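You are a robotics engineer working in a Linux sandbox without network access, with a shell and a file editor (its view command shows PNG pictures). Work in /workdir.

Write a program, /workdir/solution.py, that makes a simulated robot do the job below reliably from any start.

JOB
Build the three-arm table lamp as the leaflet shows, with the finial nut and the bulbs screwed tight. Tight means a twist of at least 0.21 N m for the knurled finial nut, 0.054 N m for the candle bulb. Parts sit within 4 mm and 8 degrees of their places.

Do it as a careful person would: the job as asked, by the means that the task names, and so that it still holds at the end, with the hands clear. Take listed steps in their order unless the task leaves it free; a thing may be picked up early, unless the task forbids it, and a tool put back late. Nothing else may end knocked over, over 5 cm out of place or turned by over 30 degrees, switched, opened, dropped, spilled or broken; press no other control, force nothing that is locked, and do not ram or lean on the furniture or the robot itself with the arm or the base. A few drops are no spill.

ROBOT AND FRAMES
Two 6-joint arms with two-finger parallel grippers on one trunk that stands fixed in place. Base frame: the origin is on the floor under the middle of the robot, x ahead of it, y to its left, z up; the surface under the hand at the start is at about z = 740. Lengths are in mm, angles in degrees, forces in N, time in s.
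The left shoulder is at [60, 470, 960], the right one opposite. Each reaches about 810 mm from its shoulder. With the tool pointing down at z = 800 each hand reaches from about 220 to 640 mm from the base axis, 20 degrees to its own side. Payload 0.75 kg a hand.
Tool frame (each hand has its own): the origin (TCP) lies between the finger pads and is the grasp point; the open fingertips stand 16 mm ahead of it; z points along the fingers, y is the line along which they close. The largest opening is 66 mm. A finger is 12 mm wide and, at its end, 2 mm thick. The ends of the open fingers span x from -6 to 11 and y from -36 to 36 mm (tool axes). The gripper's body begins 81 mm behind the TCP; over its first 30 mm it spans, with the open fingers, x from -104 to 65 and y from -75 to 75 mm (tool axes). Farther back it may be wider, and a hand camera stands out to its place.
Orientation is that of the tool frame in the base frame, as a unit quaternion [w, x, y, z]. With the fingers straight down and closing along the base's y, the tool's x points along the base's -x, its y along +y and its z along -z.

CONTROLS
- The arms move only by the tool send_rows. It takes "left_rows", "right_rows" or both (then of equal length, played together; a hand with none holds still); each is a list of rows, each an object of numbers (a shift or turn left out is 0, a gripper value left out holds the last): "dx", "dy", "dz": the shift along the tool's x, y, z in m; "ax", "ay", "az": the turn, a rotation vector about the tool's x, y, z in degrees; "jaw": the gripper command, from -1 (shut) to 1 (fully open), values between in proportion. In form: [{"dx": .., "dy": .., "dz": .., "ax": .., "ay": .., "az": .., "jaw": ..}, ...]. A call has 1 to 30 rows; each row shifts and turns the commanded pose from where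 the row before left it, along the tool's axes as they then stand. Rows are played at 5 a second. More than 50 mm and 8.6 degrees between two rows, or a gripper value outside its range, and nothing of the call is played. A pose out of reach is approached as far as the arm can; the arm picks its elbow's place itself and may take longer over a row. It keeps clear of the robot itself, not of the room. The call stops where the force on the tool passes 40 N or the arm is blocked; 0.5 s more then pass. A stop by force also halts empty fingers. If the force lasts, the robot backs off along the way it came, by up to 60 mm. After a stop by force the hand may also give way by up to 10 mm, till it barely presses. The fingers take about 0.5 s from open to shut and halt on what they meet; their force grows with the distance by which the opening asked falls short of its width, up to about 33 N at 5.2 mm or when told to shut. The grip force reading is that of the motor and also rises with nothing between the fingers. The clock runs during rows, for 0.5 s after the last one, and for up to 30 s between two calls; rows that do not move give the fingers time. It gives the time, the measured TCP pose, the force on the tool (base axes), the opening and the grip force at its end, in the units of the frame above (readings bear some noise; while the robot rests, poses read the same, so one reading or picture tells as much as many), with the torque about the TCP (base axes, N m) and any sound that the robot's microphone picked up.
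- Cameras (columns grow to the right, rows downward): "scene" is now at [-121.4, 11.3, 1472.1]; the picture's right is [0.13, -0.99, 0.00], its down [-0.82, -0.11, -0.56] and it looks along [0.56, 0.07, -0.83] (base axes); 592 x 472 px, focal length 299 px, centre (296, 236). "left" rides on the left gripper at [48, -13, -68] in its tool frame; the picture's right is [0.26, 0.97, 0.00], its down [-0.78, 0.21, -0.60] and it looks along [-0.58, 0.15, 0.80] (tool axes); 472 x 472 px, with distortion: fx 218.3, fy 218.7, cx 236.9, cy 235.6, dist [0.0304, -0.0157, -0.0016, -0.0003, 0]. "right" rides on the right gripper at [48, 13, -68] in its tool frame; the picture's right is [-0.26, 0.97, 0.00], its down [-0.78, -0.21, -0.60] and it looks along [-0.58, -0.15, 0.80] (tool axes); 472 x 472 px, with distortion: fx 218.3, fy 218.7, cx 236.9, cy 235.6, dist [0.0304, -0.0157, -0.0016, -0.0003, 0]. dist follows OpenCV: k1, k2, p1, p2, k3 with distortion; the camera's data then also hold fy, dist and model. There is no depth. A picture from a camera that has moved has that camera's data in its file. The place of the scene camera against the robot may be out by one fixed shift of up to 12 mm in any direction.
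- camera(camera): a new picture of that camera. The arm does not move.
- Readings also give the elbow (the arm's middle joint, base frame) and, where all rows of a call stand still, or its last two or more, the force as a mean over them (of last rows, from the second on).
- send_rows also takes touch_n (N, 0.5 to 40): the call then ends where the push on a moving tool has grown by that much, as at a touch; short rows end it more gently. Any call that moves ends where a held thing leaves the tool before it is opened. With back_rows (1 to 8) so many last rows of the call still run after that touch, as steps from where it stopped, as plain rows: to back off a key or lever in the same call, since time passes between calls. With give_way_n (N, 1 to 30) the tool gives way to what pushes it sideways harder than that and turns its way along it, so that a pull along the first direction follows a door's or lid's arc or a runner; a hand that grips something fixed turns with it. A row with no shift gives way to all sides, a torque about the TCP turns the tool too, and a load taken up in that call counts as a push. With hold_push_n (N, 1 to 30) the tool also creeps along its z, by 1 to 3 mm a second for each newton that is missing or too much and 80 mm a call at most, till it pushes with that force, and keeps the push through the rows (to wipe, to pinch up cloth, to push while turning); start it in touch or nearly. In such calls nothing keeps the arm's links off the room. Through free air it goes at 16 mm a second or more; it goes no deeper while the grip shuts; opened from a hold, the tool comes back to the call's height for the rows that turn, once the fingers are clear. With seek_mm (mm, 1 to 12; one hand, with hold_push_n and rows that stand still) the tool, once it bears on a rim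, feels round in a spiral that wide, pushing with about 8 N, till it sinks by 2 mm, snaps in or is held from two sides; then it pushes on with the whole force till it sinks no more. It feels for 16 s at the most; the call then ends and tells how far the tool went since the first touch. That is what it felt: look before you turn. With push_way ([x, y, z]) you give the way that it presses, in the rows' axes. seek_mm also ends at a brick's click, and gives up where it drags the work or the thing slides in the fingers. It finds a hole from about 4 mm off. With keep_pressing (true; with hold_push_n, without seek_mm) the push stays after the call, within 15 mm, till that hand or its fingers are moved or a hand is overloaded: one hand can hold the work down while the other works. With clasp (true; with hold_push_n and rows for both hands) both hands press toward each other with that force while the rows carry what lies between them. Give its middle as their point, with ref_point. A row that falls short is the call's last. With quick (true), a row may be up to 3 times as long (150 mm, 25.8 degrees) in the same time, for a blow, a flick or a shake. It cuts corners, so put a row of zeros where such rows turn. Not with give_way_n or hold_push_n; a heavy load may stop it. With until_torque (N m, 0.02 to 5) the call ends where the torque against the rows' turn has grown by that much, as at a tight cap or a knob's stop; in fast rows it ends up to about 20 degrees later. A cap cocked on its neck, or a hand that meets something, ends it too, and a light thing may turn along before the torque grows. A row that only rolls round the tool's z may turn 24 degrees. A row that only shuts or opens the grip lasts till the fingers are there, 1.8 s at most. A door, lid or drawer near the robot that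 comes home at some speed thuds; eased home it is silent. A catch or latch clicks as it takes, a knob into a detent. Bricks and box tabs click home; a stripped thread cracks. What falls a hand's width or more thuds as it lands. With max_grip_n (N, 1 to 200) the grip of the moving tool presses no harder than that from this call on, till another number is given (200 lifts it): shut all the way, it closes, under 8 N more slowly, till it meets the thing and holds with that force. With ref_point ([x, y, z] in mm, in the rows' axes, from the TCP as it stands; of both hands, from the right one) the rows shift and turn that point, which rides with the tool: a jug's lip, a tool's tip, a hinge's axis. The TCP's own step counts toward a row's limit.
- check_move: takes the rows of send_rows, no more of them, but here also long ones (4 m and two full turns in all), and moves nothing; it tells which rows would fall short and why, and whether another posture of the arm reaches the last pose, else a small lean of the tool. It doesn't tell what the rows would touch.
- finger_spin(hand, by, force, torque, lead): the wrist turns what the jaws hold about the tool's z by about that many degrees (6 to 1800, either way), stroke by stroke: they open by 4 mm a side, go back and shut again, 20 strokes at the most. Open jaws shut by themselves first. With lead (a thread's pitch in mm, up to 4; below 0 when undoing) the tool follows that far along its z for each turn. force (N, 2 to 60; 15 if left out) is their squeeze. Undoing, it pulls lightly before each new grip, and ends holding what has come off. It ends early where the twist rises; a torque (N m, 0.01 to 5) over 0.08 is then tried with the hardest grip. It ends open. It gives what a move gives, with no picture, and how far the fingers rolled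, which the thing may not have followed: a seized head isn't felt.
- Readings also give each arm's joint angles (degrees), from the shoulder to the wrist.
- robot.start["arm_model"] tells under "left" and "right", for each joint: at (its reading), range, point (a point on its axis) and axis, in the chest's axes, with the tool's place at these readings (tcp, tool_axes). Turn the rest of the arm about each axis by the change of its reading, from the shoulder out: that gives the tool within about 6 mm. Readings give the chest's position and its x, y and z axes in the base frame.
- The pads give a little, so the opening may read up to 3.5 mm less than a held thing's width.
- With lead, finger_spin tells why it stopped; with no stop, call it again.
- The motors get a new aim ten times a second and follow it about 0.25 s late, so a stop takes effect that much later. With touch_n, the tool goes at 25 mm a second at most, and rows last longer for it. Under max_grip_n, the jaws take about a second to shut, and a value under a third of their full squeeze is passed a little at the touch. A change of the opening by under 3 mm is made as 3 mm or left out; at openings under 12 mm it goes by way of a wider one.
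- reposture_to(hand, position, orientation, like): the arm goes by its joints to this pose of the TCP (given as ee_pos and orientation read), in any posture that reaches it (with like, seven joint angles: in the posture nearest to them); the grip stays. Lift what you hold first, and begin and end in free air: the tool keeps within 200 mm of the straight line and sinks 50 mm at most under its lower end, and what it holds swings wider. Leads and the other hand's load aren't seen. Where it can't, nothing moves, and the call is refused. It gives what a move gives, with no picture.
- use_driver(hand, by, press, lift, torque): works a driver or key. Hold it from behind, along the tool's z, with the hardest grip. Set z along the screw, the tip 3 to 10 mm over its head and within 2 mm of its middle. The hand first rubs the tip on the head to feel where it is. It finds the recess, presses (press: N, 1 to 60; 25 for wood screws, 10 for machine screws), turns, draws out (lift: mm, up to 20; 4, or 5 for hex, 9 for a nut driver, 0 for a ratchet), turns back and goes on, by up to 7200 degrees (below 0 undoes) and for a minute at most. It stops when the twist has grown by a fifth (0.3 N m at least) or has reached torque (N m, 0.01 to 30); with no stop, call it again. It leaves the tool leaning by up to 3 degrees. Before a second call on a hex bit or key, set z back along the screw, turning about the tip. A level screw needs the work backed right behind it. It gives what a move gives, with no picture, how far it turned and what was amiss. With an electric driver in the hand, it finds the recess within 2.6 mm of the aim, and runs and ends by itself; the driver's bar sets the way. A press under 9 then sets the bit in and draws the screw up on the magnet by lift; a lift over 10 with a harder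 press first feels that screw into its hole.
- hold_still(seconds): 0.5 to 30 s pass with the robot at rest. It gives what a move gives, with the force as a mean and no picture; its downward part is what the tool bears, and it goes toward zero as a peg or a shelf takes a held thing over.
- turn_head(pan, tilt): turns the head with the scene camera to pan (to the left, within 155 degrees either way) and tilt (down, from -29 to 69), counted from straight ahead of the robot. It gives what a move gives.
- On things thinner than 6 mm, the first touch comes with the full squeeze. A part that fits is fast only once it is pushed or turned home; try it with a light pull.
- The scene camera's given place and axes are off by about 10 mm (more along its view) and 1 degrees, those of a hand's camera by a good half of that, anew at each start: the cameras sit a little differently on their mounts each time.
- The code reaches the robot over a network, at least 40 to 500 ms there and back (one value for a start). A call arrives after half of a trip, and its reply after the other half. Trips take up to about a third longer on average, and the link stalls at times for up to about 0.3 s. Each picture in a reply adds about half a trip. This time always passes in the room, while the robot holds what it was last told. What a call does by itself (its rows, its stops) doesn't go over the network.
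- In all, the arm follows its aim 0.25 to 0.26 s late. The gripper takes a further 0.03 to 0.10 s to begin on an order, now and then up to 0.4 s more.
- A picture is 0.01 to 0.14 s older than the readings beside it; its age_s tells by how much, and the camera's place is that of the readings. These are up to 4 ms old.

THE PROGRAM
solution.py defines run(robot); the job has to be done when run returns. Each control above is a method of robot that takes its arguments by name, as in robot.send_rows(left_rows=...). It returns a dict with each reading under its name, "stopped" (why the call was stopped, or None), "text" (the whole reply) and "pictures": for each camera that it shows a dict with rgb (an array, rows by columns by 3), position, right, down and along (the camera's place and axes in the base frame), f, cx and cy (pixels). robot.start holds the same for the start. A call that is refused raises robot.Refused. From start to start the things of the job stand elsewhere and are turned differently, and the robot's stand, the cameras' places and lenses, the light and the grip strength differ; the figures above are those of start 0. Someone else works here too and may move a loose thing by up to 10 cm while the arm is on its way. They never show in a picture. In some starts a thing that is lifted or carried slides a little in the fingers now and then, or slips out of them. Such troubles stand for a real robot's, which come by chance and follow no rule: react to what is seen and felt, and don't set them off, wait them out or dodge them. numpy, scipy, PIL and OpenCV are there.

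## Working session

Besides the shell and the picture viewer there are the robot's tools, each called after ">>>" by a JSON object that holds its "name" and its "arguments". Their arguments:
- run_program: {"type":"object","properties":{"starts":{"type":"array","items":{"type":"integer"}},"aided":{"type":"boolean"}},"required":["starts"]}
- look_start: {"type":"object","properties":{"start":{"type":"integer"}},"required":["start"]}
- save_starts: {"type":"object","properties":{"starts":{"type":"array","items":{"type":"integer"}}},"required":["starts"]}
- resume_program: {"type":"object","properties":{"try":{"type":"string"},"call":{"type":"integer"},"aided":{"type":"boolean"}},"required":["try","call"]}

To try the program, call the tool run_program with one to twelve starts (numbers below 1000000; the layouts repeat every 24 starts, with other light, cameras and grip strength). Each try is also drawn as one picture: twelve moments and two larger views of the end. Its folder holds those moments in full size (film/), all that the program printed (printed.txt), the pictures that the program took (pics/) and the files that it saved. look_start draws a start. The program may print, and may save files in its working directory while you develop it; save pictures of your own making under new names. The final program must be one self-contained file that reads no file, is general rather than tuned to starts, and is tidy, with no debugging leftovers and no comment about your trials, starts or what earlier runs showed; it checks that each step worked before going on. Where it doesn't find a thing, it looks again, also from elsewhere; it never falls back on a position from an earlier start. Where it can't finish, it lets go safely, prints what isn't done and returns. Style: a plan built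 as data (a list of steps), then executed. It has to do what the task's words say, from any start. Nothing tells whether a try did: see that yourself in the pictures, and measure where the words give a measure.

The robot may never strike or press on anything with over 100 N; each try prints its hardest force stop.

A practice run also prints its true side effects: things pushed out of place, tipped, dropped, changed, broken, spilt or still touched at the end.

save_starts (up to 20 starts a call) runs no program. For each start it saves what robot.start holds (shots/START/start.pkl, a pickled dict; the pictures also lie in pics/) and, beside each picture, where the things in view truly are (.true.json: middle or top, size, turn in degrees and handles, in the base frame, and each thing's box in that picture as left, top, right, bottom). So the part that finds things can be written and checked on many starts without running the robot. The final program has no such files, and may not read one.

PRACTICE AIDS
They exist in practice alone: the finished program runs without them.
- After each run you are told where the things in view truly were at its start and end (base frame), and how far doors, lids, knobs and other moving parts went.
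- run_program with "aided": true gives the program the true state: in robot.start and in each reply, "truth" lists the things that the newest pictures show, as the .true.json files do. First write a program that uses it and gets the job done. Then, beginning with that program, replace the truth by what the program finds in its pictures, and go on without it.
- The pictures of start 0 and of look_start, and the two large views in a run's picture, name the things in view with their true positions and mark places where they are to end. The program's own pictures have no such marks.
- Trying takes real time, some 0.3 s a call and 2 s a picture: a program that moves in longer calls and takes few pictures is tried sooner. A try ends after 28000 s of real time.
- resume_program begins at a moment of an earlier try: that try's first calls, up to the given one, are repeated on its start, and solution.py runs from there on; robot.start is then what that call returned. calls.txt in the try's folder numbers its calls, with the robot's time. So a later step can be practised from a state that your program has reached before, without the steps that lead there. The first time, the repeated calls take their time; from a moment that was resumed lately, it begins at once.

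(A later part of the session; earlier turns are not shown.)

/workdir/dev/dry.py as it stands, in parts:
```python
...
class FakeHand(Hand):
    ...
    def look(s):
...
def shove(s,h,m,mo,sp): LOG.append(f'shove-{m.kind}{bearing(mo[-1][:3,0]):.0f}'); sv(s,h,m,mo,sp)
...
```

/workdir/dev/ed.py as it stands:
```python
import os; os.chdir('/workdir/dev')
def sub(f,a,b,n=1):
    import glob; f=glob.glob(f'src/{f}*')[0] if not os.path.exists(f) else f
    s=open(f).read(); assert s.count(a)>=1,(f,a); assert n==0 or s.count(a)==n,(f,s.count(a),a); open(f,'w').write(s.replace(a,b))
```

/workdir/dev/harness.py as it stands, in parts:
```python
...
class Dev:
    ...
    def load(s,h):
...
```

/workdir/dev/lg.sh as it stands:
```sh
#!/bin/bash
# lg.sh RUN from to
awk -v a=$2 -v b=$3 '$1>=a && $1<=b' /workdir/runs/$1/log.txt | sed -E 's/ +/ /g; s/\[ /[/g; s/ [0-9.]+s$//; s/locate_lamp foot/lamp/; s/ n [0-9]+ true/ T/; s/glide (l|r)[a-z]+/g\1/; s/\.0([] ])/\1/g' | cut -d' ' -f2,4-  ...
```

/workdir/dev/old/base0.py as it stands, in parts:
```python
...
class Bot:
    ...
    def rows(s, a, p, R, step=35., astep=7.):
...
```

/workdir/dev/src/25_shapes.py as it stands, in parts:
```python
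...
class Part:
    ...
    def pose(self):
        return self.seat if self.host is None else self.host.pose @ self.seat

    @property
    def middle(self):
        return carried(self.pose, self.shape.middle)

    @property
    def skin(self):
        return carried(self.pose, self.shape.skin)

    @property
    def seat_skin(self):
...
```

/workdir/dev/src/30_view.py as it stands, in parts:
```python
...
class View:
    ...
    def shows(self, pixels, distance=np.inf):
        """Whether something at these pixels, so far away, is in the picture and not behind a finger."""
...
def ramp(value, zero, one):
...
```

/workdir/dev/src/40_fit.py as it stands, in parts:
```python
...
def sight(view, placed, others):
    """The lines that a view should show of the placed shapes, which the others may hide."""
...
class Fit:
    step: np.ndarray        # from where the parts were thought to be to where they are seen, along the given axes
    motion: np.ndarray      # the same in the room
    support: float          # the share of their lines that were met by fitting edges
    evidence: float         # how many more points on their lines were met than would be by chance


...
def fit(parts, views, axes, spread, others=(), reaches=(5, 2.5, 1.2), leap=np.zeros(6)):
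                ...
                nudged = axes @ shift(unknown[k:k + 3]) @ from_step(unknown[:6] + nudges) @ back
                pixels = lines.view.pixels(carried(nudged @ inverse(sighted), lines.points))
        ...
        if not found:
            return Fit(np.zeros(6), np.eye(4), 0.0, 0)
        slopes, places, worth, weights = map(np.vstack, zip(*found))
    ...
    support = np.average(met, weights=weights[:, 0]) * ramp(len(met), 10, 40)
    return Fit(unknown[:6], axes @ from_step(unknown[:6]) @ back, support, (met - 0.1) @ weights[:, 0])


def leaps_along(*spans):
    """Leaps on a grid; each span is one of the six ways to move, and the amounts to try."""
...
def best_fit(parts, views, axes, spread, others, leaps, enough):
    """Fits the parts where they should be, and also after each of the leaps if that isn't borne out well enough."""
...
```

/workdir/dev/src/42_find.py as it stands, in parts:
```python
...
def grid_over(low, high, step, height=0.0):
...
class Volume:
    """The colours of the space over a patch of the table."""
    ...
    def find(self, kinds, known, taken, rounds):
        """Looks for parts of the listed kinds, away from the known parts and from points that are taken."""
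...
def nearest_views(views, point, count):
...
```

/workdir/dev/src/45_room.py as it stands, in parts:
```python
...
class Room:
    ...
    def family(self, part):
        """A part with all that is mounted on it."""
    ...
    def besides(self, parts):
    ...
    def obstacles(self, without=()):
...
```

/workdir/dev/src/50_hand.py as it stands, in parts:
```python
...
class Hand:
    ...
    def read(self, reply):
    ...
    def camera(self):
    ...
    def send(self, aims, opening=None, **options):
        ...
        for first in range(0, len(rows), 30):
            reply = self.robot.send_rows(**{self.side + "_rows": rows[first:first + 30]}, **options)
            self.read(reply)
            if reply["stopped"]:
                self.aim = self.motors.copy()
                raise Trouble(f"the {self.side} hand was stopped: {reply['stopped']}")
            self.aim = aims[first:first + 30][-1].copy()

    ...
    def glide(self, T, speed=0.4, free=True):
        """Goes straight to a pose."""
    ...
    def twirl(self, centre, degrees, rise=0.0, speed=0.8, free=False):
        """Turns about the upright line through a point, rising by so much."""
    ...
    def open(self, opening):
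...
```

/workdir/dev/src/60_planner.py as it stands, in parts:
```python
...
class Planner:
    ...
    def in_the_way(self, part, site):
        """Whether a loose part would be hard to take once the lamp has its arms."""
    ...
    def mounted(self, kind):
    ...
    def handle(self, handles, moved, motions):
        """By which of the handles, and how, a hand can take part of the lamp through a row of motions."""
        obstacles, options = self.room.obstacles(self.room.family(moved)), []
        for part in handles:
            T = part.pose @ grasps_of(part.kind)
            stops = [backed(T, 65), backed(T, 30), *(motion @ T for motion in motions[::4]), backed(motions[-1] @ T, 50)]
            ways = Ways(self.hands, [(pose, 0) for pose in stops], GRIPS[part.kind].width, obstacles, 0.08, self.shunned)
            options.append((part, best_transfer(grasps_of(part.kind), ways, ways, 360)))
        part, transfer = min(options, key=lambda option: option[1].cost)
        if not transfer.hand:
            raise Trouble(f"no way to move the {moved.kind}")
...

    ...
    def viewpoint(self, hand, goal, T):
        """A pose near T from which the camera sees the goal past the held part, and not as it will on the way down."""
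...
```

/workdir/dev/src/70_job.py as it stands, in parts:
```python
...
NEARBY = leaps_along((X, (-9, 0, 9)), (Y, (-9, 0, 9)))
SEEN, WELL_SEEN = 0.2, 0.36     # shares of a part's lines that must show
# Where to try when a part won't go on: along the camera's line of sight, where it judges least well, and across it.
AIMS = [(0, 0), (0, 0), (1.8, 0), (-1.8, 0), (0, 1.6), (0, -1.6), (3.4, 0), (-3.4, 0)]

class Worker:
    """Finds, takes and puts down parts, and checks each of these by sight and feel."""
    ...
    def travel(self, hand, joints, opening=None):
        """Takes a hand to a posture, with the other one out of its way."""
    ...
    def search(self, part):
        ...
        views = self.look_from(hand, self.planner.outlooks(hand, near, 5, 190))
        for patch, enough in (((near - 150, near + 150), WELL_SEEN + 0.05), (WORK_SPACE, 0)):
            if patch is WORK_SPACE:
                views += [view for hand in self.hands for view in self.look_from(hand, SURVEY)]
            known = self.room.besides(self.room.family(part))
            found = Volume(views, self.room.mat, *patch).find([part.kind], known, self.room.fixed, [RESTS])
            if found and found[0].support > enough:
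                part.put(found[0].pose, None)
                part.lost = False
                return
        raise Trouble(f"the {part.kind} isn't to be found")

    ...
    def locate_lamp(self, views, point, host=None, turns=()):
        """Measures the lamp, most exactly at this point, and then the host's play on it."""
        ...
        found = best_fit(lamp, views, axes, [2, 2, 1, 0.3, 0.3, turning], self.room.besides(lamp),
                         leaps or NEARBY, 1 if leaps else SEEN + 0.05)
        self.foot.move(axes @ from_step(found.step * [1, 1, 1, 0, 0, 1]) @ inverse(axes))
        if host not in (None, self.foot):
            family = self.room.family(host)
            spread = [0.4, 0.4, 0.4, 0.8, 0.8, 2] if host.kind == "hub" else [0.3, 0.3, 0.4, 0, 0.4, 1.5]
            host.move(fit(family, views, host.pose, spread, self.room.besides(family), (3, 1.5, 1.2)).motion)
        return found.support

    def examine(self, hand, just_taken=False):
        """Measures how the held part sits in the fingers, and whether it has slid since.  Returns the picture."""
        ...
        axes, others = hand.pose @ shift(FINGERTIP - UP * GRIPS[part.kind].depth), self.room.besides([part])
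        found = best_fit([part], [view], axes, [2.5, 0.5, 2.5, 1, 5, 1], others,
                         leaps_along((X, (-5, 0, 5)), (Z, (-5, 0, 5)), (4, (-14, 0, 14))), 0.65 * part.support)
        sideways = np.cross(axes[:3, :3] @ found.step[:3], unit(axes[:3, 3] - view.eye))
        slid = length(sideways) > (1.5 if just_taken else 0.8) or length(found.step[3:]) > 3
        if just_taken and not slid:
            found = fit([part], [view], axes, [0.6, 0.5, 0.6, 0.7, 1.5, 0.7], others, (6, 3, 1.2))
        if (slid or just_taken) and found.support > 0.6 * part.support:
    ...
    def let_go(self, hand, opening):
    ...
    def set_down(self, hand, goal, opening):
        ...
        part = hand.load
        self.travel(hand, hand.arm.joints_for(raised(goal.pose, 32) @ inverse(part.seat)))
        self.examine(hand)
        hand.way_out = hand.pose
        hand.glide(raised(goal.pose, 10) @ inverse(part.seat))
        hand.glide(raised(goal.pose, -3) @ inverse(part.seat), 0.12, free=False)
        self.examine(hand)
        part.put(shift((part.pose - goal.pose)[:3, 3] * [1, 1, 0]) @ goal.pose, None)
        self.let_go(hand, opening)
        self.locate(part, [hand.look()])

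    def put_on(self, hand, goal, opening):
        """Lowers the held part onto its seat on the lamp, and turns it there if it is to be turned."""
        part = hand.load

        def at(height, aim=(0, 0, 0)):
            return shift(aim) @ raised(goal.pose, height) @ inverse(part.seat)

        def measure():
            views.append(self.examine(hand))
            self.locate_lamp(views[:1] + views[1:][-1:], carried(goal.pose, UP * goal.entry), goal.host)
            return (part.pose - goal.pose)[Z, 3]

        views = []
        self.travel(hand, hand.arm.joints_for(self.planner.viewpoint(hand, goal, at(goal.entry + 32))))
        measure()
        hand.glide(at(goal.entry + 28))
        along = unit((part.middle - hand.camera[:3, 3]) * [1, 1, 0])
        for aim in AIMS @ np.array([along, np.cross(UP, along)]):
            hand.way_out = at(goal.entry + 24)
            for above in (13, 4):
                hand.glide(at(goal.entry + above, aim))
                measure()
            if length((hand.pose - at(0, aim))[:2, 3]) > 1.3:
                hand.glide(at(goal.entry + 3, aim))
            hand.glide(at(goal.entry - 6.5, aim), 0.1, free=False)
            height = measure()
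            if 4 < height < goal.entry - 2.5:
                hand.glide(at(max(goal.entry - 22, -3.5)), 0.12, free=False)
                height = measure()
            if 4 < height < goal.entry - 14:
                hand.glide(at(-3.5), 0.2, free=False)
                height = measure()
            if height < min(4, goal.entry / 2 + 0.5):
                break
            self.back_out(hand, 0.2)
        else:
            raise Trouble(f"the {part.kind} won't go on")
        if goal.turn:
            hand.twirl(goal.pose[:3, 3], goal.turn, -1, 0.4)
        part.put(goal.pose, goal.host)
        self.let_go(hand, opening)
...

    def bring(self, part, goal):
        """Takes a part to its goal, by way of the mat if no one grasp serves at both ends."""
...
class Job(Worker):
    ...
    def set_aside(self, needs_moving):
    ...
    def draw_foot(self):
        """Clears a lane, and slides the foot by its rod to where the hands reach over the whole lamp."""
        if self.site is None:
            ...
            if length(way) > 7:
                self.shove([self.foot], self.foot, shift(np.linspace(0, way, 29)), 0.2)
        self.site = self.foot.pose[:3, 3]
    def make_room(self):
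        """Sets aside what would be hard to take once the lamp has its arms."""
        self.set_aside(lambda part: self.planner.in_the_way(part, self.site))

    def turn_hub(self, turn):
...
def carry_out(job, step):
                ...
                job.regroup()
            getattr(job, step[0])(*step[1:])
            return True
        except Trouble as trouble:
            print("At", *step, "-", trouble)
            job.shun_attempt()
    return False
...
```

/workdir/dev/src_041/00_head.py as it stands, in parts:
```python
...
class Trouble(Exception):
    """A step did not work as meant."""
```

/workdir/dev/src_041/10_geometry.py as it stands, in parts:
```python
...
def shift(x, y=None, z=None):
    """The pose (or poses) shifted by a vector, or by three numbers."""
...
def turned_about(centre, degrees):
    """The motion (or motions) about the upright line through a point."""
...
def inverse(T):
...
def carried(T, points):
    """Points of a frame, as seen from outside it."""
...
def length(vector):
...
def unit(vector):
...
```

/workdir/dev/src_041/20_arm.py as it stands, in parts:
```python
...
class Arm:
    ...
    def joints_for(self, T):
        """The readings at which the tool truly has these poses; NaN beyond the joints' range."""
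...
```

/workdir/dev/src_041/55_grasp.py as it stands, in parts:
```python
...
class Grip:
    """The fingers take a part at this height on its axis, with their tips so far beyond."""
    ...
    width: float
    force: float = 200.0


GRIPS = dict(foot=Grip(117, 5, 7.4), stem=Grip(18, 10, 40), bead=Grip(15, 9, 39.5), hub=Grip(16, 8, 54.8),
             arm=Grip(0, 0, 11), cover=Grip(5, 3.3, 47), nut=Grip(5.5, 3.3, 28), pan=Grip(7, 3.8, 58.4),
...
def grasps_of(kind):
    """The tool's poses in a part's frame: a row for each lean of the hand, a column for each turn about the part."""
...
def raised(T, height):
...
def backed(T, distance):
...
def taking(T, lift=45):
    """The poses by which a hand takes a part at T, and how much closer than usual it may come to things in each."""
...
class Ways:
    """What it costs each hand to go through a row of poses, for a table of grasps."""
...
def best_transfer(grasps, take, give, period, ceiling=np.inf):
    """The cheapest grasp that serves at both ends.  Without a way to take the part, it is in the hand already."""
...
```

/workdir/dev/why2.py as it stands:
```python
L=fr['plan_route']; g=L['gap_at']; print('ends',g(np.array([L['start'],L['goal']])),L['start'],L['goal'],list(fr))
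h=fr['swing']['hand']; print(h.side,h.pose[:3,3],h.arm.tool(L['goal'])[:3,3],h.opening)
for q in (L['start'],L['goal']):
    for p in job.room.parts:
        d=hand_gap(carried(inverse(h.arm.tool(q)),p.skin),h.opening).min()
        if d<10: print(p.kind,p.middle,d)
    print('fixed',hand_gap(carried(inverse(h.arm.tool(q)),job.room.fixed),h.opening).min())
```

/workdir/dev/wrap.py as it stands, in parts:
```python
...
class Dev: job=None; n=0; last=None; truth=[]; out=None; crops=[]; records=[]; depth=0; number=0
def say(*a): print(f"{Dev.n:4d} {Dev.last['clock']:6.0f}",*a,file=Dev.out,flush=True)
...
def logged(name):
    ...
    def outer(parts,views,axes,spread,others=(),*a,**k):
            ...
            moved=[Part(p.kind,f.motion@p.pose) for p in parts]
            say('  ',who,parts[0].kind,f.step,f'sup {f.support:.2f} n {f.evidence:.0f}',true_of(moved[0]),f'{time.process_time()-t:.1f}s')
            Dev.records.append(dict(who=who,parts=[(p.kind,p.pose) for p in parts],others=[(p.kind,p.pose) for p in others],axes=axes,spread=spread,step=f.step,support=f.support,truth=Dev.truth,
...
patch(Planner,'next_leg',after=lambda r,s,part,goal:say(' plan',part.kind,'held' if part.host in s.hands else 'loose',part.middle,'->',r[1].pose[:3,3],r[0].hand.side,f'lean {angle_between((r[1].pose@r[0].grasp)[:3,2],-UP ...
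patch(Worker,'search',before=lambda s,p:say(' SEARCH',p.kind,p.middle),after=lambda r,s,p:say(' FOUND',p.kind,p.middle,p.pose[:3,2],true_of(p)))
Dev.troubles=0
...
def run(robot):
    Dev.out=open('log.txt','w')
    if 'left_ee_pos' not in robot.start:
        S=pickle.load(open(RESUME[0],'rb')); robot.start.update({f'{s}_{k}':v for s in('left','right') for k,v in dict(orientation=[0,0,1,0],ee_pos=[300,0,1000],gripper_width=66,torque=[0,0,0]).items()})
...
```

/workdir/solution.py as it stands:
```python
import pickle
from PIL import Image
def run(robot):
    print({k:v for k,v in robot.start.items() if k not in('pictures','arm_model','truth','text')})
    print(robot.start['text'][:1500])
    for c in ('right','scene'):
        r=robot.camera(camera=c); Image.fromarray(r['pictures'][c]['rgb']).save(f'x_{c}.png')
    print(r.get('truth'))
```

```bash
cd /workdir/dev; cp -r src src_045; cat > e1.py <<'E'
exec(open('ed.py').read())
# fit: no evidence
sub('40_fit','''    support: float          # the share of their lines that were met by fitting edges
    evidence: float         # how many more points on their lines were met than would be by chance
''','''    support: float          # the share of their lines that were met by fitting edges
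''')
sub('40_fit','return Fit(np.zeros(6), np.eye(4), 0.0, 0)','return Fit(np.zeros(6), np.eye(4), 0.0)')
sub('40_fit','support, (met - 0.1) @ weights[:, 0])','support)')
sub('wrap.py',' n {f.evidence:.0f}','')
sub('lg.sh',"s/ n [0-9]+ true/ T/","s/ true/ T/")
# grips
sub('55','''    force: float = 200.0
''','''    force: float = 200.0
    give: float = 4.0       # how far the arm may press on where the part is held up, without turning it in the fingers
''')
sub('55','''GRIPS = dict(foot=Grip(117, 5, 7.4), stem=Grip(18, 10, 40), bead=Grip(15, 9, 39.5), hub=Grip(16, 8, 54.8),''',
 '''GRIPS = dict(stem=Grip(18, 10, 40, give=3), bead=Grip(15, 9, 39.5, give=2.3), hub=Grip(16, 8, 54.8),''')
# handle
sub('60','''        obstacles, options = self.room.obstacles(self.room.family(moved)), []
        for part in handles:
            T = part.pose @ grasps_of(part.kind)
            stops = [backed(T, 65), backed(T, 30), *(motion @ T for motion in motions[::4]), backed(motions[-1] @ T, 50)]
            ways = Ways(self.hands, [(pose, 0) for pose in stops], GRIPS[part.kind].width, obstacles, 0.08, self.shunned)
            options.append((part, best_transfer(grasps_of(part.kind), ways, ways, 360)))
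''','''        obstacles, options = self.room.obstacles(self.room.family(moved)), []
        for part in handles:
            T, width = part.pose @ grasps_of(part.kind), GRIPS[part.kind].width
            take = Ways(self.hands, taking(T)[:4], width, self.room.obstacles([part]), 0.08, self.shunned)
            stops = [*(motion @ T for motion in motions[::4]), backed(motions[-1] @ T, 50)]
            move = Ways(self.hands, [(pose, 0) for pose in stops], width, obstacles, 0, [])
            options.append((part, best_transfer(grasps_of(part.kind), take, move, 360)))
''')
s=open('src/70_job.py').read()
a=s.index('# Where to try when a part'); b=s.index('class Worker')
s=s[:a]+'''PECKS, PECK_STEP = 18, 2.8


class Hunch:
    """The odds of a seat being so far from where it was seen.  A camera judges least well along its line of sight."""

    PLAY = 1.1

    def __init__(self, line_of_sight):
        self.places, along = grid_over((-6, -6), (6.1, 6.1), 0.25), unit(line_of_sight * [1, 1, 0])
        self.odds = (5 + (self.places @ along / 1.5) ** 2 + (self.places @ np.cross(UP, along) / 0.9) ** 2) ** -3.5

    def likeliest(self):
        return self.places.reshape(-1, 3)[ndimage.gaussian_filter(self.odds, 3).argmax()]

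    def rule_out(self, place):
        self.odds *= 1 - 0.9 * ramp(length(self.places - place), self.PLAY + 0.4, self.PLAY - 0.4)


'''+s[b:]
a=s.index('    def put_on('); b=s.index('    def bring(')
s=s[:a]+'''    def put_on(self, hand, goal, opening):
        """Lowers the held part onto its seat on the lamp, feeling for it round where it is seen."""
        part, views = hand.load, []

        def measure():
            views.append(self.examine(hand))
            self.locate_lamp(views[:1] + views[1:][-1:], carried(goal.pose, UP * goal.entry), goal.host)

        self.travel(hand, hand.arm.joints_for(self.planner.viewpoint(hand, goal, goal.tool(part, goal.entry + 32))))
        measure()
        hand.glide(goal.tool(part, goal.entry + 28))
        hunch = Hunch(part.middle - hand.camera[:3, 3])
        for count in range(PECKS):
            hand.way_out, aim = goal.tool(part, goal.entry + 24), hunch.likeliest()
            for above in (13, 5):
                hand.glide(goal.tool(part, goal.entry + above, aim))
                if count % 3 == 0:
                    measure()
            entered = self.peck(hand, goal, aim)
            landing = goal.offset(part) * [1, 1, 0]
            if self.catch_thread(hand, goal) if goal.turn else entered and self.push_home(hand, goal, landing):
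                break
            hunch.rule_out(landing)
        else:
            raise Trouble(f"the {part.kind} won't go on")
        part.put(goal.pose, goal.host)
        self.let_go(hand, opening)
        self.confirm(part, hand.look())

    def peck(self, hand, goal, aim):
        """Lowers the held part by small steps till it is held up.  Returns whether it has gone past the entry."""
        part, lags = hand.load, []
        for target in np.arange(goal.offset(part)[Z] - PECK_STEP, goal.entry - 20, -PECK_STEP):
            hand.glide(goal.tool(part, target, aim), 0.12, free=False)
            height = goal.offset(part)[Z]
            lags.append(height - target)
            if height < max(goal.entry - 4.5, goal.entry - 2) - 2.5 * (goal.entry > 5) and not goal.turn:
                return True
            if lags[-1] - min(lags) > GRIPS[part.kind].give:
                break
        return False

    def push_home(self, hand, goal, landing):
        """Slides a part that has entered down to its seat, or else off again.  Returns whether it is home."""
        part = hand.load
        for target in [*np.arange(goal.entry - 22, 8, -45), -3.5]:
            hand.glide(goal.tool(part, target, landing), 0.15, free=False)
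            self.examine(hand)
            if goal.offset(part)[Z] > (target + 8 if target > 0 else min(4, goal.entry / 2 + 0.5)):
                hand.glide(goal.tool(part, goal.entry + 13, landing), 0.2, free=False)
                return False
        return True

    def catch_thread(self, hand, goal):
        """Turns the held part on, and tries it with a light pull.  Turns it back if it has come along."""
        centre = hand.load.pose[:3, 3]
        hand.twirl(centre, goal.turn, -2.5, 0.4)
        rest = hand.pose
        hand.glide(raised(rest, 9), 0.12, free=False)
        if (hand.pose - rest)[Z, 3] < 4.5:
            return True
        hand.glide(raised(rest, 14), 0.2)
        hand.twirl(centre, -goal.turn, free=True)
        return False

    def confirm(self, part, view):
        """Checks that a part which has been let go sits on its seat."""
        self.locate_lamp([view], part.middle, part.host)
        turning = 2 * (part.kind in ("hub", "arm"))
        found = fit([part], [view], part.pose, [1.5, 1.5, 2, 2, 2, turning], self.room.besides([part]))
        if found.support < SEEN:
            part.lost = True
            raise Trouble(f"the {part.kind} isn't seen on its seat")
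        part.move(turned_about(part.pose[:3, 3], found.step[5]))

'''+s[b:]
open('src/70_job.py','w').write(s)
sub('70','''            if height < max(goal.entry - 4.5, goal.entry - 2) - 2.5 * (goal.entry > 5) and not goal.turn:
                return True
            if lags[-1] - min(lags) > GRIPS[part.kind].give:
                break
        return False
''','''            if height < goal.entry - 4.5 or lags[-1] - min(lags) > GRIPS[part.kind].give:
                break
        return height < max(goal.entry - 4.5, goal.entry / 2 + 0.5)
''')
sub('55','''        return self.seat if self.host is None else self.host.pose @ self.seat

''','''        return self.seat if self.host is None else self.host.pose @ self.seat

    def tool(self, part, height, aim=(0, 0, 0)):
        """The tool's pose at which it holds the part so high above here."""
        return shift(aim) @ raised(self.pose, height) @ inverse(part.seat)

    def offset(self, part):
        """From here to the part."""
        return (part.pose - self.pose)[:3, 3]

''')
sub('70','''        self.travel(hand, hand.arm.joints_for(raised(goal.pose, 32) @ inverse(part.seat)))
        self.examine(hand)
        hand.way_out = hand.pose
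        hand.glide(raised(goal.pose, 10) @ inverse(part.seat))
        hand.glide(raised(goal.pose, -3) @ inverse(part.seat), 0.12, free=False)
        self.examine(hand)
        part.put(shift((part.pose - goal.pose)[:3, 3] * [1, 1, 0]) @ goal.pose, None)
''','''        self.travel(hand, hand.arm.joints_for(goal.tool(part, 32)))
        self.examine(hand)
        hand.way_out = hand.pose
        hand.glide(goal.tool(part, 10))
        hand.glide(goal.tool(part, -3), 0.12, free=False)
        self.examine(hand)
        if goal.offset(part)[Z] > 4.5:
            raise Trouble(f"the {part.kind} doesn't come down to the mat")
        part.put(shift(goal.offset(part) * [1, 1, 0]) @ goal.pose, None)
''')
sub('70','''        found = best_fit([part], [view], axes, [2.5, 0.5, 2.5, 1, 5, 1], others,
                         leaps_along((X, (-5, 0, 5)), (Z, (-5, 0, 5)), (4, (-14, 0, 14))), 0.65 * part.support)
''','''        shows = np.array([1, 1, 1] + [part.kind != "bead"] * 3)     # a ball's tilt doesn't show
        leaps = leaps_along((X, (-5, 0, 5)), (Z, (-5, 0, 5)), (4, (-14, 0, 14) if shows[4] else (0,)))
        found = best_fit([part], [view], axes, shows * [2.5, 0.5, 2.5, 1, 5, 1], others, leaps, 0.65 * part.support)
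''')
sub('70','axes, [0.6, 0.5, 0.6, 0.7, 1.5, 0.7], others','axes, shows * [0.6, 0.5, 0.6, 0.7, 1.5, 0.7], others')
# lamp must be seen
sub('70','''                         leaps or NEARBY, 1 if leaps else SEEN + 0.05)
''','''                         leaps or NEARBY, 1 if leaps else SEEN + 0.05)
        if found.support < SEEN:
            self.foot.lost = True
            raise Trouble("the lamp isn't where it was")
''')
sub('70','''self.room.besides(family), (3, 1.5, 1.2)).motion)
        return found.support
''','''self.room.besides(family), (3, 1.5, 1.2)).motion)
''')
sub('70','''        for patch, enough in (((near - 150''','''        family = self.room.family(part)
        found = fit(family, views, shift(part.middle), [2, 2, 1.5, 1, 1, 2], self.room.besides(family))
        if found.support > WELL_SEEN:
            part.lost = False
            return
        for patch, enough in (((near - 150''')
sub('70','''            known = self.room.besides(self.room.family(part))
            found = Volume(views, self.room.mat, *patch).find([part.kind], known, self.room.fixed, [RESTS])
            if found and found[0].support > enough:
                part.put(found[0].pose, None)
                part.lost = False
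                return
''','''            found = Volume(views, self.room.mat, *patch).find([part.kind], self.room.besides(family), self.room.fixed, [RESTS])
            if found and found[0].support > enough:
                part.put(found[0].pose, None)
                part.lost = False
                if part is self.foot:
                    self.locate_lamp(nearest_views(views, part.middle, 5)[::-1], part.middle, turns=range(-60, 60, 8))
                return
''')
sub('70','''slides the foot by its rod to''','''slides the foot by its stem to''')
sub('70','self.shove([self.foot], self.foot,','self.shove(self.planner.mounted("stem"), self.foot,')
sub('70','''        self.set_aside(lambda part: self.planner.in_the_way(part, self.site))
''','''        self.set_aside(lambda part: self.planner.in_the_way(part, self.site))
''')
sub('70','''            getattr(job, step[0])(*step[1:])
            return True
        except Trouble as trouble:
''','''            getattr(job, step[0])(*step[1:])
            job.attempt = None
            return True
        except Trouble as trouble:
''')
sub('50','''            reply = self.robot.send_rows(**{self.side + "_rows": rows[first:first + 30]}, **options)
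''','''            try:
                reply = self.robot.send_rows(**{self.side + "_rows": rows[first:first + 30]}, **options)
            except self.robot.Refused as refusal:
                raise Trouble(f"a move was refused: {refusal}") from refusal
''')
sub('wrap.py',"patch(Worker,'search'","patch(Worker,'peck',after=lambda r,s,h,g,aim:say('  PECK',h.load.kind,np.array(aim)[:2],g.offset(h.load)-UP*g.entry,r))\npatch(Worker,'search'")
E
python3 e1.py && python3 build.py resume 044_start3 10; cat dry.py | head -60
```

```text
resume 044_start3 call 408
import lib,sys,time
from lib import *
PIC=dict(rgb=np.zeros((472,472,3),np.uint8),f=218.3,fy=218.7,cx=236.9,cy=235.6,dist=[0.0304,-0.0157,-0.0016,-0.0003,0])
verbose='-v' in sys.argv; LOG=[]
class FakeHand(Hand):
    def __init__(s,robot,side):
        s.side,s.arm=side,Arm(side); s.trim=np.zeros(6); s.lag=np.zeros(12); s.doubt=np.eye(12); s.motors=SURVEY[-1].copy(); s.aim=s.motors.copy(); s.way=np.zeros(6); s.sag=np.zeros(6); s.opening=66; s.load=s.view=s.way_out=None; s.twist=0; s.clock=0; s.pics=0
    def learn(s): pass
    def send(s,aims,opening=None,**k):
        s.motors=aims[-1].copy(); s.aim=s.motors.copy(); s.clock+=len(aims)*.2+.8
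        if opening is not None: s.opening=opening if opening>0 else GRIPS[min(JOB.room.parts,key=lambda p:length(carried(p.pose,[0,0,GRIPS[p.kind].height])-carried(s.pose,FINGERTIP-UP*GRIPS[p.kind].depth))).kind].width
        s.twist=-.04-sum(.3 for p in JOB.room.family(JOB.foot) if p.kind in THREADS and not p.tight and p.seat[2,3]<THREADS[p.kind].home+.3)
    def look(s):
        s.pics+=1; s.clock+=.4; s.view=View(s.arm,PIC,s.joints,s.opening); return s.view
lib.Hand=FakeHand
lib.fit=lambda *a,**k:Fit(np.zeros(6),np.eye(4),.6,100)
lib.best_fit=lib.fit
nl=Planner.next_leg
def next_leg(s,part,goal):
    t=time.time(); tr,leg=nl(s,part,goal); held=part.host in s.hands
    if not held:
        lean=angle_between((part.pose@tr.grasp)[:3,2],-UP); LOG.append(f"{part.kind}{'' if leg.host else '>' if leg is goal else '~'}:{tr.hand.side[0]}{lean:.0f}/{tr.cost:.0f}"+(f'[{time.time()-t:.0f}s]' if time.time()-t>3 else ''))
    if verbose: print(part.kind,'held' if held else 'loose',part.middle,'->',leg.pose[:3,3],tr.hand.side,round(tr.cost,1),tr.openings,round(time.time()-t,1))
    return tr,leg
Planner.next_leg=next_leg
sv=Worker.shove
def shove(s,h,m,mo,sp): LOG.append(f'shove-{m.kind}{bearing(mo[-1][:3,0]):.0f}'); sv(s,h,m,mo,sp)
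Worker.shove=shove
def layout(n):
    if os.path.exists(f'room_{n}.pkl'): return room_of(n)
ims=[]
for n in map(int,[a for a in sys.argv[2:] if a!='-v']):
    room,arms=layout(n); JOB=job=Job(None); t=time.process_time(); LOG.clear()
    for h,a in zip(job.hands,arms): h.arm.__dict__.update(a)
    job.room=room; job.planner=Planner(room,job.hands); job.foot=job.planner.foot; f0=job.foot.pose[:2,3]; im=None
    for step in PLAN[1:]:
        try: job.regroup(); getattr(job,step[0])(*step[1:])
        except Trouble as e:
            LOG.append(f'FAIL {step} {e}')
            import traceback; tb=e.__traceback__; fr={}
            while tb: fr[tb.tb_frame.f_code.co_name]=tb.tb_frame.f_locals; tb=tb.tb_next
            if verbose: exec(open('why2.py' if 'plan_route' in fr else 'why.py').read())
            break
        if step==('face_arms',): im=topview(room,text=str(n))
    ims.append(im if im is not None else topview(room,text=f'{n} fail'))
    print(n,f0.round(),'->',job.site[:2] if job.site is not None else None,'cpu',round(time.process_time()-t),'sim',round(sum(h.clock for h in job.hands)),'pics',sum(h.pics for h in job.hands),' '.join(LOG),flush=True)
montage(ims,sys.argv[1],3)
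```

```bash
cd /workdir/dev; cat > build.py <<'E'
"""build.py final | dev [stop] [RUN:STEP[:STOP] ...] | exp RUN STEP FILE"""
import sys,glob,pickle
code=''.join(open(f).read() for f in sorted(glob.glob('/workdir/dev/src/*.py'))); a=sys.argv[1:]
def entry(run,step,stop=99):
    f=f'/workdir/runs/{run}/state_{step}.pkl'; print('resume',run,'call',pickle.load(open(f,'rb'))['n']); return run.split('_')[1],(f,int(step),int(stop))
if a[0]=='dev':
    stop=[x for x in a[1:] if ':' not in x]
    code+=f"\nRESUMES,STOP={dict(entry(*x.split(':')) for x in a[1:] if ':' in x)},{stop[0] if stop else 99}\n"+open('/workdir/dev/wrap.py').read()
if a[0]=='exp':
    code+=f"\nRESUMES,STOP={dict([entry(a[1],a[2])])},99\n"+open('/workdir/dev/wrap.py').read()
    code+=open(a[3]).read()+f"\nJob.experiment=experiment; PLAN[{a[2]}:]=[('experiment',)]; ATTEMPTS=1; Job.give_up=lambda s:None\n"
compile(code,'solution.py','exec'); open('/workdir/solution.py','w').write(code)
E
cat > e2.py <<'E'
exec(open('ed.py').read())
sub('wrap.py','''    Dev.out=open('log.txt','w')
''','''    global RESUME,STOP
    Dev.out=open('log.txt','w'); RESUME=RESUMES.get(os.getcwd().split('_')[-1]) if robot.start.get('clock',9)>1 else None
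    if RESUME: STOP=RESUME[2]
''')
sub('dry.py','.6,100)','.6)')
sub('dry.py',"s.motors=aims[-1].copy(); s.aim","""s.motors=aims[-1].copy(); s.aim""")
sub('dry.py',"sv=Worker.shove","Worker.catch_thread=lambda s,h,g:(h.twirl(h.load.pose[:3,3],g.turn,-1),True)[1]\nWorker.peck=lambda s,h,g,a:(h.glide(g.tool(h.load,max(g.entry-5,0))),True)[1]\nsv=Worker.shove")
E
python3 e2.py; export OPENBLAS_NUM_THREADS=1; python3 dry.py a.png 0 5 ; python3 build.py dev 044_start3:10 044_start6:10
```

```text
resume 044_start3 call 408
resume 044_start6 call 331Traceback (most recent call last):
  File "/workdir/dev/dry.py", line 39, in <module>
    try: job.regroup(); getattr(job,step[0])(*step[1:])
                        ~~~~~~~~~~~~~~~~~~~~^^^^^^^^^^^
  File "/workdir/dev/src/70_job.py", line 367, in mount
    self.bring(*self.planner.choose(kind)[1:])
    ~~~~~~~~~~^^^^^^^^^^^^^^^^^^^^^^^^^^^^^^^^
  File "/workdir/dev/src/70_job.py", line 272, in bring
    self.take(part, self.planner.next_leg(part, goal)[0])
    ~~~~~~~~~^^^^^^^^^^^^^^^^^^^^^^^^^^^^^^^^^^^^^^^^^^^^
  File "/workdir/dev/src/70_job.py", line 168, in take
    self.close_on(part, transfer)
    ~~~~~~~~~~~~~^^^^^^^^^^^^^^^^
  File "/workdir/dev/src/70_job.py", line 161, in close_on
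    hand.shut(grip.force)
    ~~~~~~~~~^^^^^^^^^^^^
  File "/workdir/dev/src/50_hand.py", line 133, in shut
    self.send(np.tile(self.aim, (3, 1)), 0, max_grip_n=force)
    ~~~~~~~~~^^^^^^^^^^^^^^^^^^^^^^^^^^^^^^^^^^^^^^^^^^^^^^^^
  File "/workdir/dev/dry.py", line 11, in send
    if opening is not None: s.opening=opening if opening>0 else GRIPS[min(JOB.room.parts,key=lambda p:length(carried(p.pose,[0,0,GRIPS[p.kind].height])-carried(s.pose,FINGERTIP-UP*GRIPS[p.kind].depth))).kind].width
                                                                      ~~~^^^^^^^^^^^^^^^^^^^^^^^^^^^^^^^^^^^^^^^^^^^^^^^^^^^^^^^^^^^^^^^^^^^^^^^^^^^^^^^^^^^^^^^^^^^^^^^^^^^^^^^^^^^^^^^^^^^^^^^^^^^^^^^^^
  File "/workdir/dev/dry.py", line 11, in <lambda>
    if opening is not None: s.opening=opening if opening>0 else GRIPS[min(JOB.room.parts,key=lambda p:length(carried(p.pose,[0,0,GRIPS[p.kind].height])-carried(s.pose,FINGERTIP-UP*GRIPS[p.kind].depth))).kind].width
                                                                                                                                 ~~~~~^^^^^^^^
KeyError: 'foot'
```

```bash
cd /workdir/dev; sed -i 's/GRIPS\[min(JOB.room.parts,key/GRIPS[min(JOB.room.besides([JOB.foot]),key/' dry.py; export OPENBLAS_NUM_THREADS=1; (python3 dry.py a.png 0 5 3 > d1.txt 2>&1 &) ; python3 dry.py b.png 6 9 21; sleep 5; cat d1.txt
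```

```text
6 [512. -58.] -> [ 380. -128.] cpu 54 sim 2051 pics 271 stem:r45/30 bead:l45/6 cover>:r15/6 shove-foot0 nut~:l38/10[13s] nut>:r15/32 sleeve>:r45/11 sleeve>:r7/2 hub:r30/4 arm:r1/4 arm:r1/4 arm:r11/6 cover:r8/9 nut:r0/2 pan:r45/11 pan:l45/5 pan:l7/1 sleeve:r0/0 sleeve:l60/11 sleeve:l45/12 bulb:r2/4 bulb:r22/6 bulb:r20/8 shade~:l1/0 shade:r45/8 shade:l59/7 shade:l22/3
9 [411.  99.] -> [320.  46.] cpu 18 sim 1936 pics 244 stem:l45/5 bead:l0/0 cover>:l0/4 shove-foot0 hub:l0/0 arm:r1/4 shove-hub30 arm:r6/5 arm:l1/9 shove-hub-30 cover:l8/5 nut:l0/0 pan:l15/2 pan:l0/0 pan:l0/0 sleeve:l15/2 sleeve:l7/1 sleeve:r15/3 bulb:r10/4 bulb:r27/6 bulb:r11/5 shade:l8/2 shade:l1/0 shade:l1/0
21 [567. -47.] -> [ 416. -128.] cpu 38 sim 1765 pics 231 stem:r45/7 bead:r45/9 cover>:r0/7 sleeve>:r37/4 sleeve>:r8/1 shove-foot0 nut~:l23/6 nut>:r0/5 hub:l45/6 arm:r1/5 arm:r6/6 shove-hub30 arm:r31/16 shove-hub-30 cover:r8/5 nut:r0/2 pan~:l30/9 pan:r15/32 pan:l53/7 pan:l15/2 sleeve:r0/0 sleeve:l52/7 sleeve:l23/3 bulb:r2/4 bulb:r39/7 FAIL ('mount', 'bulb', 3) no way to bring the bulb to its place
0 [522. -43.] -> [ 386. -116.] cpu 27 sim 1980 pics 250 stem:r45/5 bead:r23/3 cover>:l15/10 shove-foot0 nut~:l38/11 nut>:r0/4 hub:l37/4 arm:r1/7 arm:r6/9 arm:r6/10 cover:l30/8 nut:r0/2 pan:l52/11 pan:l45/7 pan:l15/3 sleeve:r30/5 sleeve:l45/7 sleeve:l23/3 bulb:r39/7 bulb:r20/11 bulb:r11/8 shade:l74/9 shade:l59/7 shade:l21/3
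5 [521. -49.] -> [ 386. -122.] cpu 24 sim 2013 pics 257 stem:r45/5 bead:r22/3 cover>:l15/8 shove-foot0 nut>:l30/8 sleeve>:r45/11 sleeve>:r7/1 hub:l38/5 arm:r1/4 arm:r6/5 arm:r11/6 cover:l30/10 nut:r0/7 pan:l60/12 pan:l45/6 pan:l15/2 sleeve:r0/0 sleeve:l60/9 sleeve:l45/6 bulb:r3/4 bulb:r15/5 bulb:r22/5 shade:l9/7 shade:l51/6 shade:l22/3
3 [537. -41.] -> [386. -50.] cpu 21 sim 1998 pics 250 stem:r45/5 bead:r30/4 cover>:l15/5 shove-foot0 nut~:l38/11 nut>:r23/9 hub:l15/2 arm:r1/4 arm:r1/5 arm:r11/6 cover:l23/6 nut:r0/2 pan:l53/8 pan:l15/2 pan:l0/0 sleeve:l15/2 sleeve:r15/2 sleeve:l45/12 bulb:r3/3 bulb:r3/4 bulb:r19/6 shade:l38/5 shade:l29/4 shade:l14/2
```

>>> {"name": "resume_program", "arguments": {"try": "044_start3", "call": 408, "aided": true}}

```text
start 3: the program ran to its end; ended at 2058 s after 460 calls; force stops 0; side effects: none; picture: runs/047_start3/film.png
truly, at the start (base frame, mm): lamp foot middle [534.0, -45.0, 829.0], turned -91.0 degrees; brass stem middle [403.0, -163.0, 767.0], turned -8.0 degrees; china bead middle [396.0, 43.0, 764.0], turned -91.0 degrees; lamp hub middle [447.0, 107.0, 762.0], turned -91.0 degrees; hub cover middle [395.0, -34.0, 756.0], turned -91.0 degrees; lamp arm middle [400.0, -254.0, 800.0], turned -91.0 degrees; drip pan middle [358.0, 185.0, 755.0], turned -66.0 degrees; candle sleeve middle [537.0, 105.0, 763.0], turned -91.0 degrees; tulip shade middle [367.0, 292.0, 783.0], turned 155.0 degrees; lamp arm middle [495.0, -256.0, 800.0], turned -91.0 degrees; drip pan middle [514.0, 194.0, 755.0], turned -91.0 degrees; candle sleeve middle [631.0, 33.0, 763.0], turned -91.0 degrees; tulip shade middle [487.0, 392.0, 767.0], turned -3.0 degrees; lamp arm middle [590.0, -258.0, 800.0], turned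 -91.0 degrees; drip pan middle [594.0, 190.0, 755.0], turned -99.0 degrees; candle sleeve middle [537.0, -151.0, 763.0], turned -148.0 degrees
truly, at the end (base frame, mm): lamp foot middle [399.0, -77.0, 829.0], turned -105.0 degrees; brass stem middle [398.0, -77.0, 803.0], turned -107.0 degrees; china bead middle [398.0, -77.0, 836.0], turned -112.0 degrees; lamp hub middle [398.0, -77.0, 864.0], turned -166.0 degrees; hub cover middle [398.0, -76.0, 892.0], turned -66.0 degrees; lamp arm middle [417.0, -15.0, 883.0], turned 72.0 degrees; drip pan middle [467.0, -149.0, 895.0], turned -123.0 degrees; candle sleeve middle [428.0, 19.0, 907.0], turned -170.0 degrees; tulip shade middle [367.0, 291.0, 783.0], turned 155.0 degrees; lamp arm middle [442.0, -124.0, 883.0], turned -47.0 degrees; drip pan middle [429.0, 19.0, 895.0], turned 175.0 degrees; candle sleeve middle [302.0, -103.0, 907.0], turned -132.0 degrees; tulip shade middle [487.0, 392.0, 767.0], turned -3.0 degrees; lamp arm middle [336.0, -93.0, 883.0], turned -165.0 degrees; drip pan middle [301.0, -103.0, 895.0], turned 139.0 degrees; candle sleeve middle [467.0, -150.0, 907.0], turned -154.0 degrees
At tighten bulb - the bulb is out of reach from above
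At tighten bulb - the bulb is out of reach from above
At tighten bulb - the bulb is out of reach from above
```

>>> {"name": "resume_program", "arguments": {"try": "044_start6", "call": 331, "aided": true}}

```text
start 6: the program ran to its end; ended at 1990 s after 536 calls; force stops 0; side effects: lamp sleeve1 is still touched; picture: runs/048_start6/film.png
truly, at the start (base frame, mm): lamp foot middle [510.0, -60.0, 829.0], turned -89.0 degrees; brass stem middle [594.0, -173.0, 767.0], turned -74.0 degrees; china bead middle [594.0, 105.0, 764.0], turned -173.0 degrees; lamp hub middle [444.0, 51.0, 762.0], turned -2.0 degrees; hub cover middle [370.0, -54.0, 756.0], turned -89.0 degrees; lamp arm middle [383.0, -274.0, 800.0], turned -89.0 degrees; drip pan middle [344.0, 176.0, 755.0], turned 167.0 degrees; candle sleeve middle [537.0, 70.0, 763.0], turned 89.0 degrees; tulip shade middle [386.0, 262.0, 783.0], turned -89.0 degrees; lamp arm middle [478.0, -272.0, 800.0], turned -89.0 degrees; drip pan middle [482.0, 178.0, 755.0], turned -89.0 degrees; candle sleeve middle [609.0, -18.0, 763.0], turned -37.0 degrees; tulip shade middle [575.0, 344.0, 774.0], turned -2.0 degrees; lamp arm middle [573.0, -271.0, 800.0], turned -89.0 degrees; drip pan middle [577.0, 179.0, 755.0], turned -89.0 degrees; candle sleeve middle [427.0, -226.0, 763.0], turned -175.0 degrees
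truly, at the end (base frame, mm): lamp foot middle [381.0, -145.0, 829.0], turned -91.0 degrees; brass stem middle [381.0, -146.0, 803.0], turned -74.0 degrees; china bead middle [381.0, -146.0, 836.0], turned -151.0 degrees; lamp hub middle [381.0, -146.0, 864.0], turned -133.0 degrees; hub cover middle [381.0, -146.0, 892.0], turned -77.0 degrees; lamp arm middle [363.0, -84.0, 883.0], turned 105.0 degrees; drip pan middle [479.0, -168.0, 895.0], turned -178.0 degrees; candle sleeve middle [538.0, 71.0, 763.0], turned 89.0 degrees; tulip shade middle [386.0, 263.0, 783.0], turned -89.0 degrees; lamp arm middle [337.0, -193.0, 883.0], turned -132.0 degrees; drip pan middle [355.0, -50.0, 895.0], turned -164.0 degrees; candle sleeve middle [480.0, -163.0, 941.0], turned -151.0 degrees; tulip shade middle [575.0, 344.0, 774.0], turned -2.0 degrees; lamp arm middle [444.0, -161.0, 883.0], turned -14.0 degrees; drip pan middle [313.0, -221.0, 895.0], turned -178.0 degrees; candle sleeve middle [354.0, -49.0, 907.0], turned -129.0 degrees
At tighten nut - the right hand was stopped: stopped in row 8 (right hand): the held thing left the tool; the commanded pose is now the measured one
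At mount sleeve 2 - the sleeve won't go on
At mount sleeve 2 - the sleeve won't go on
```

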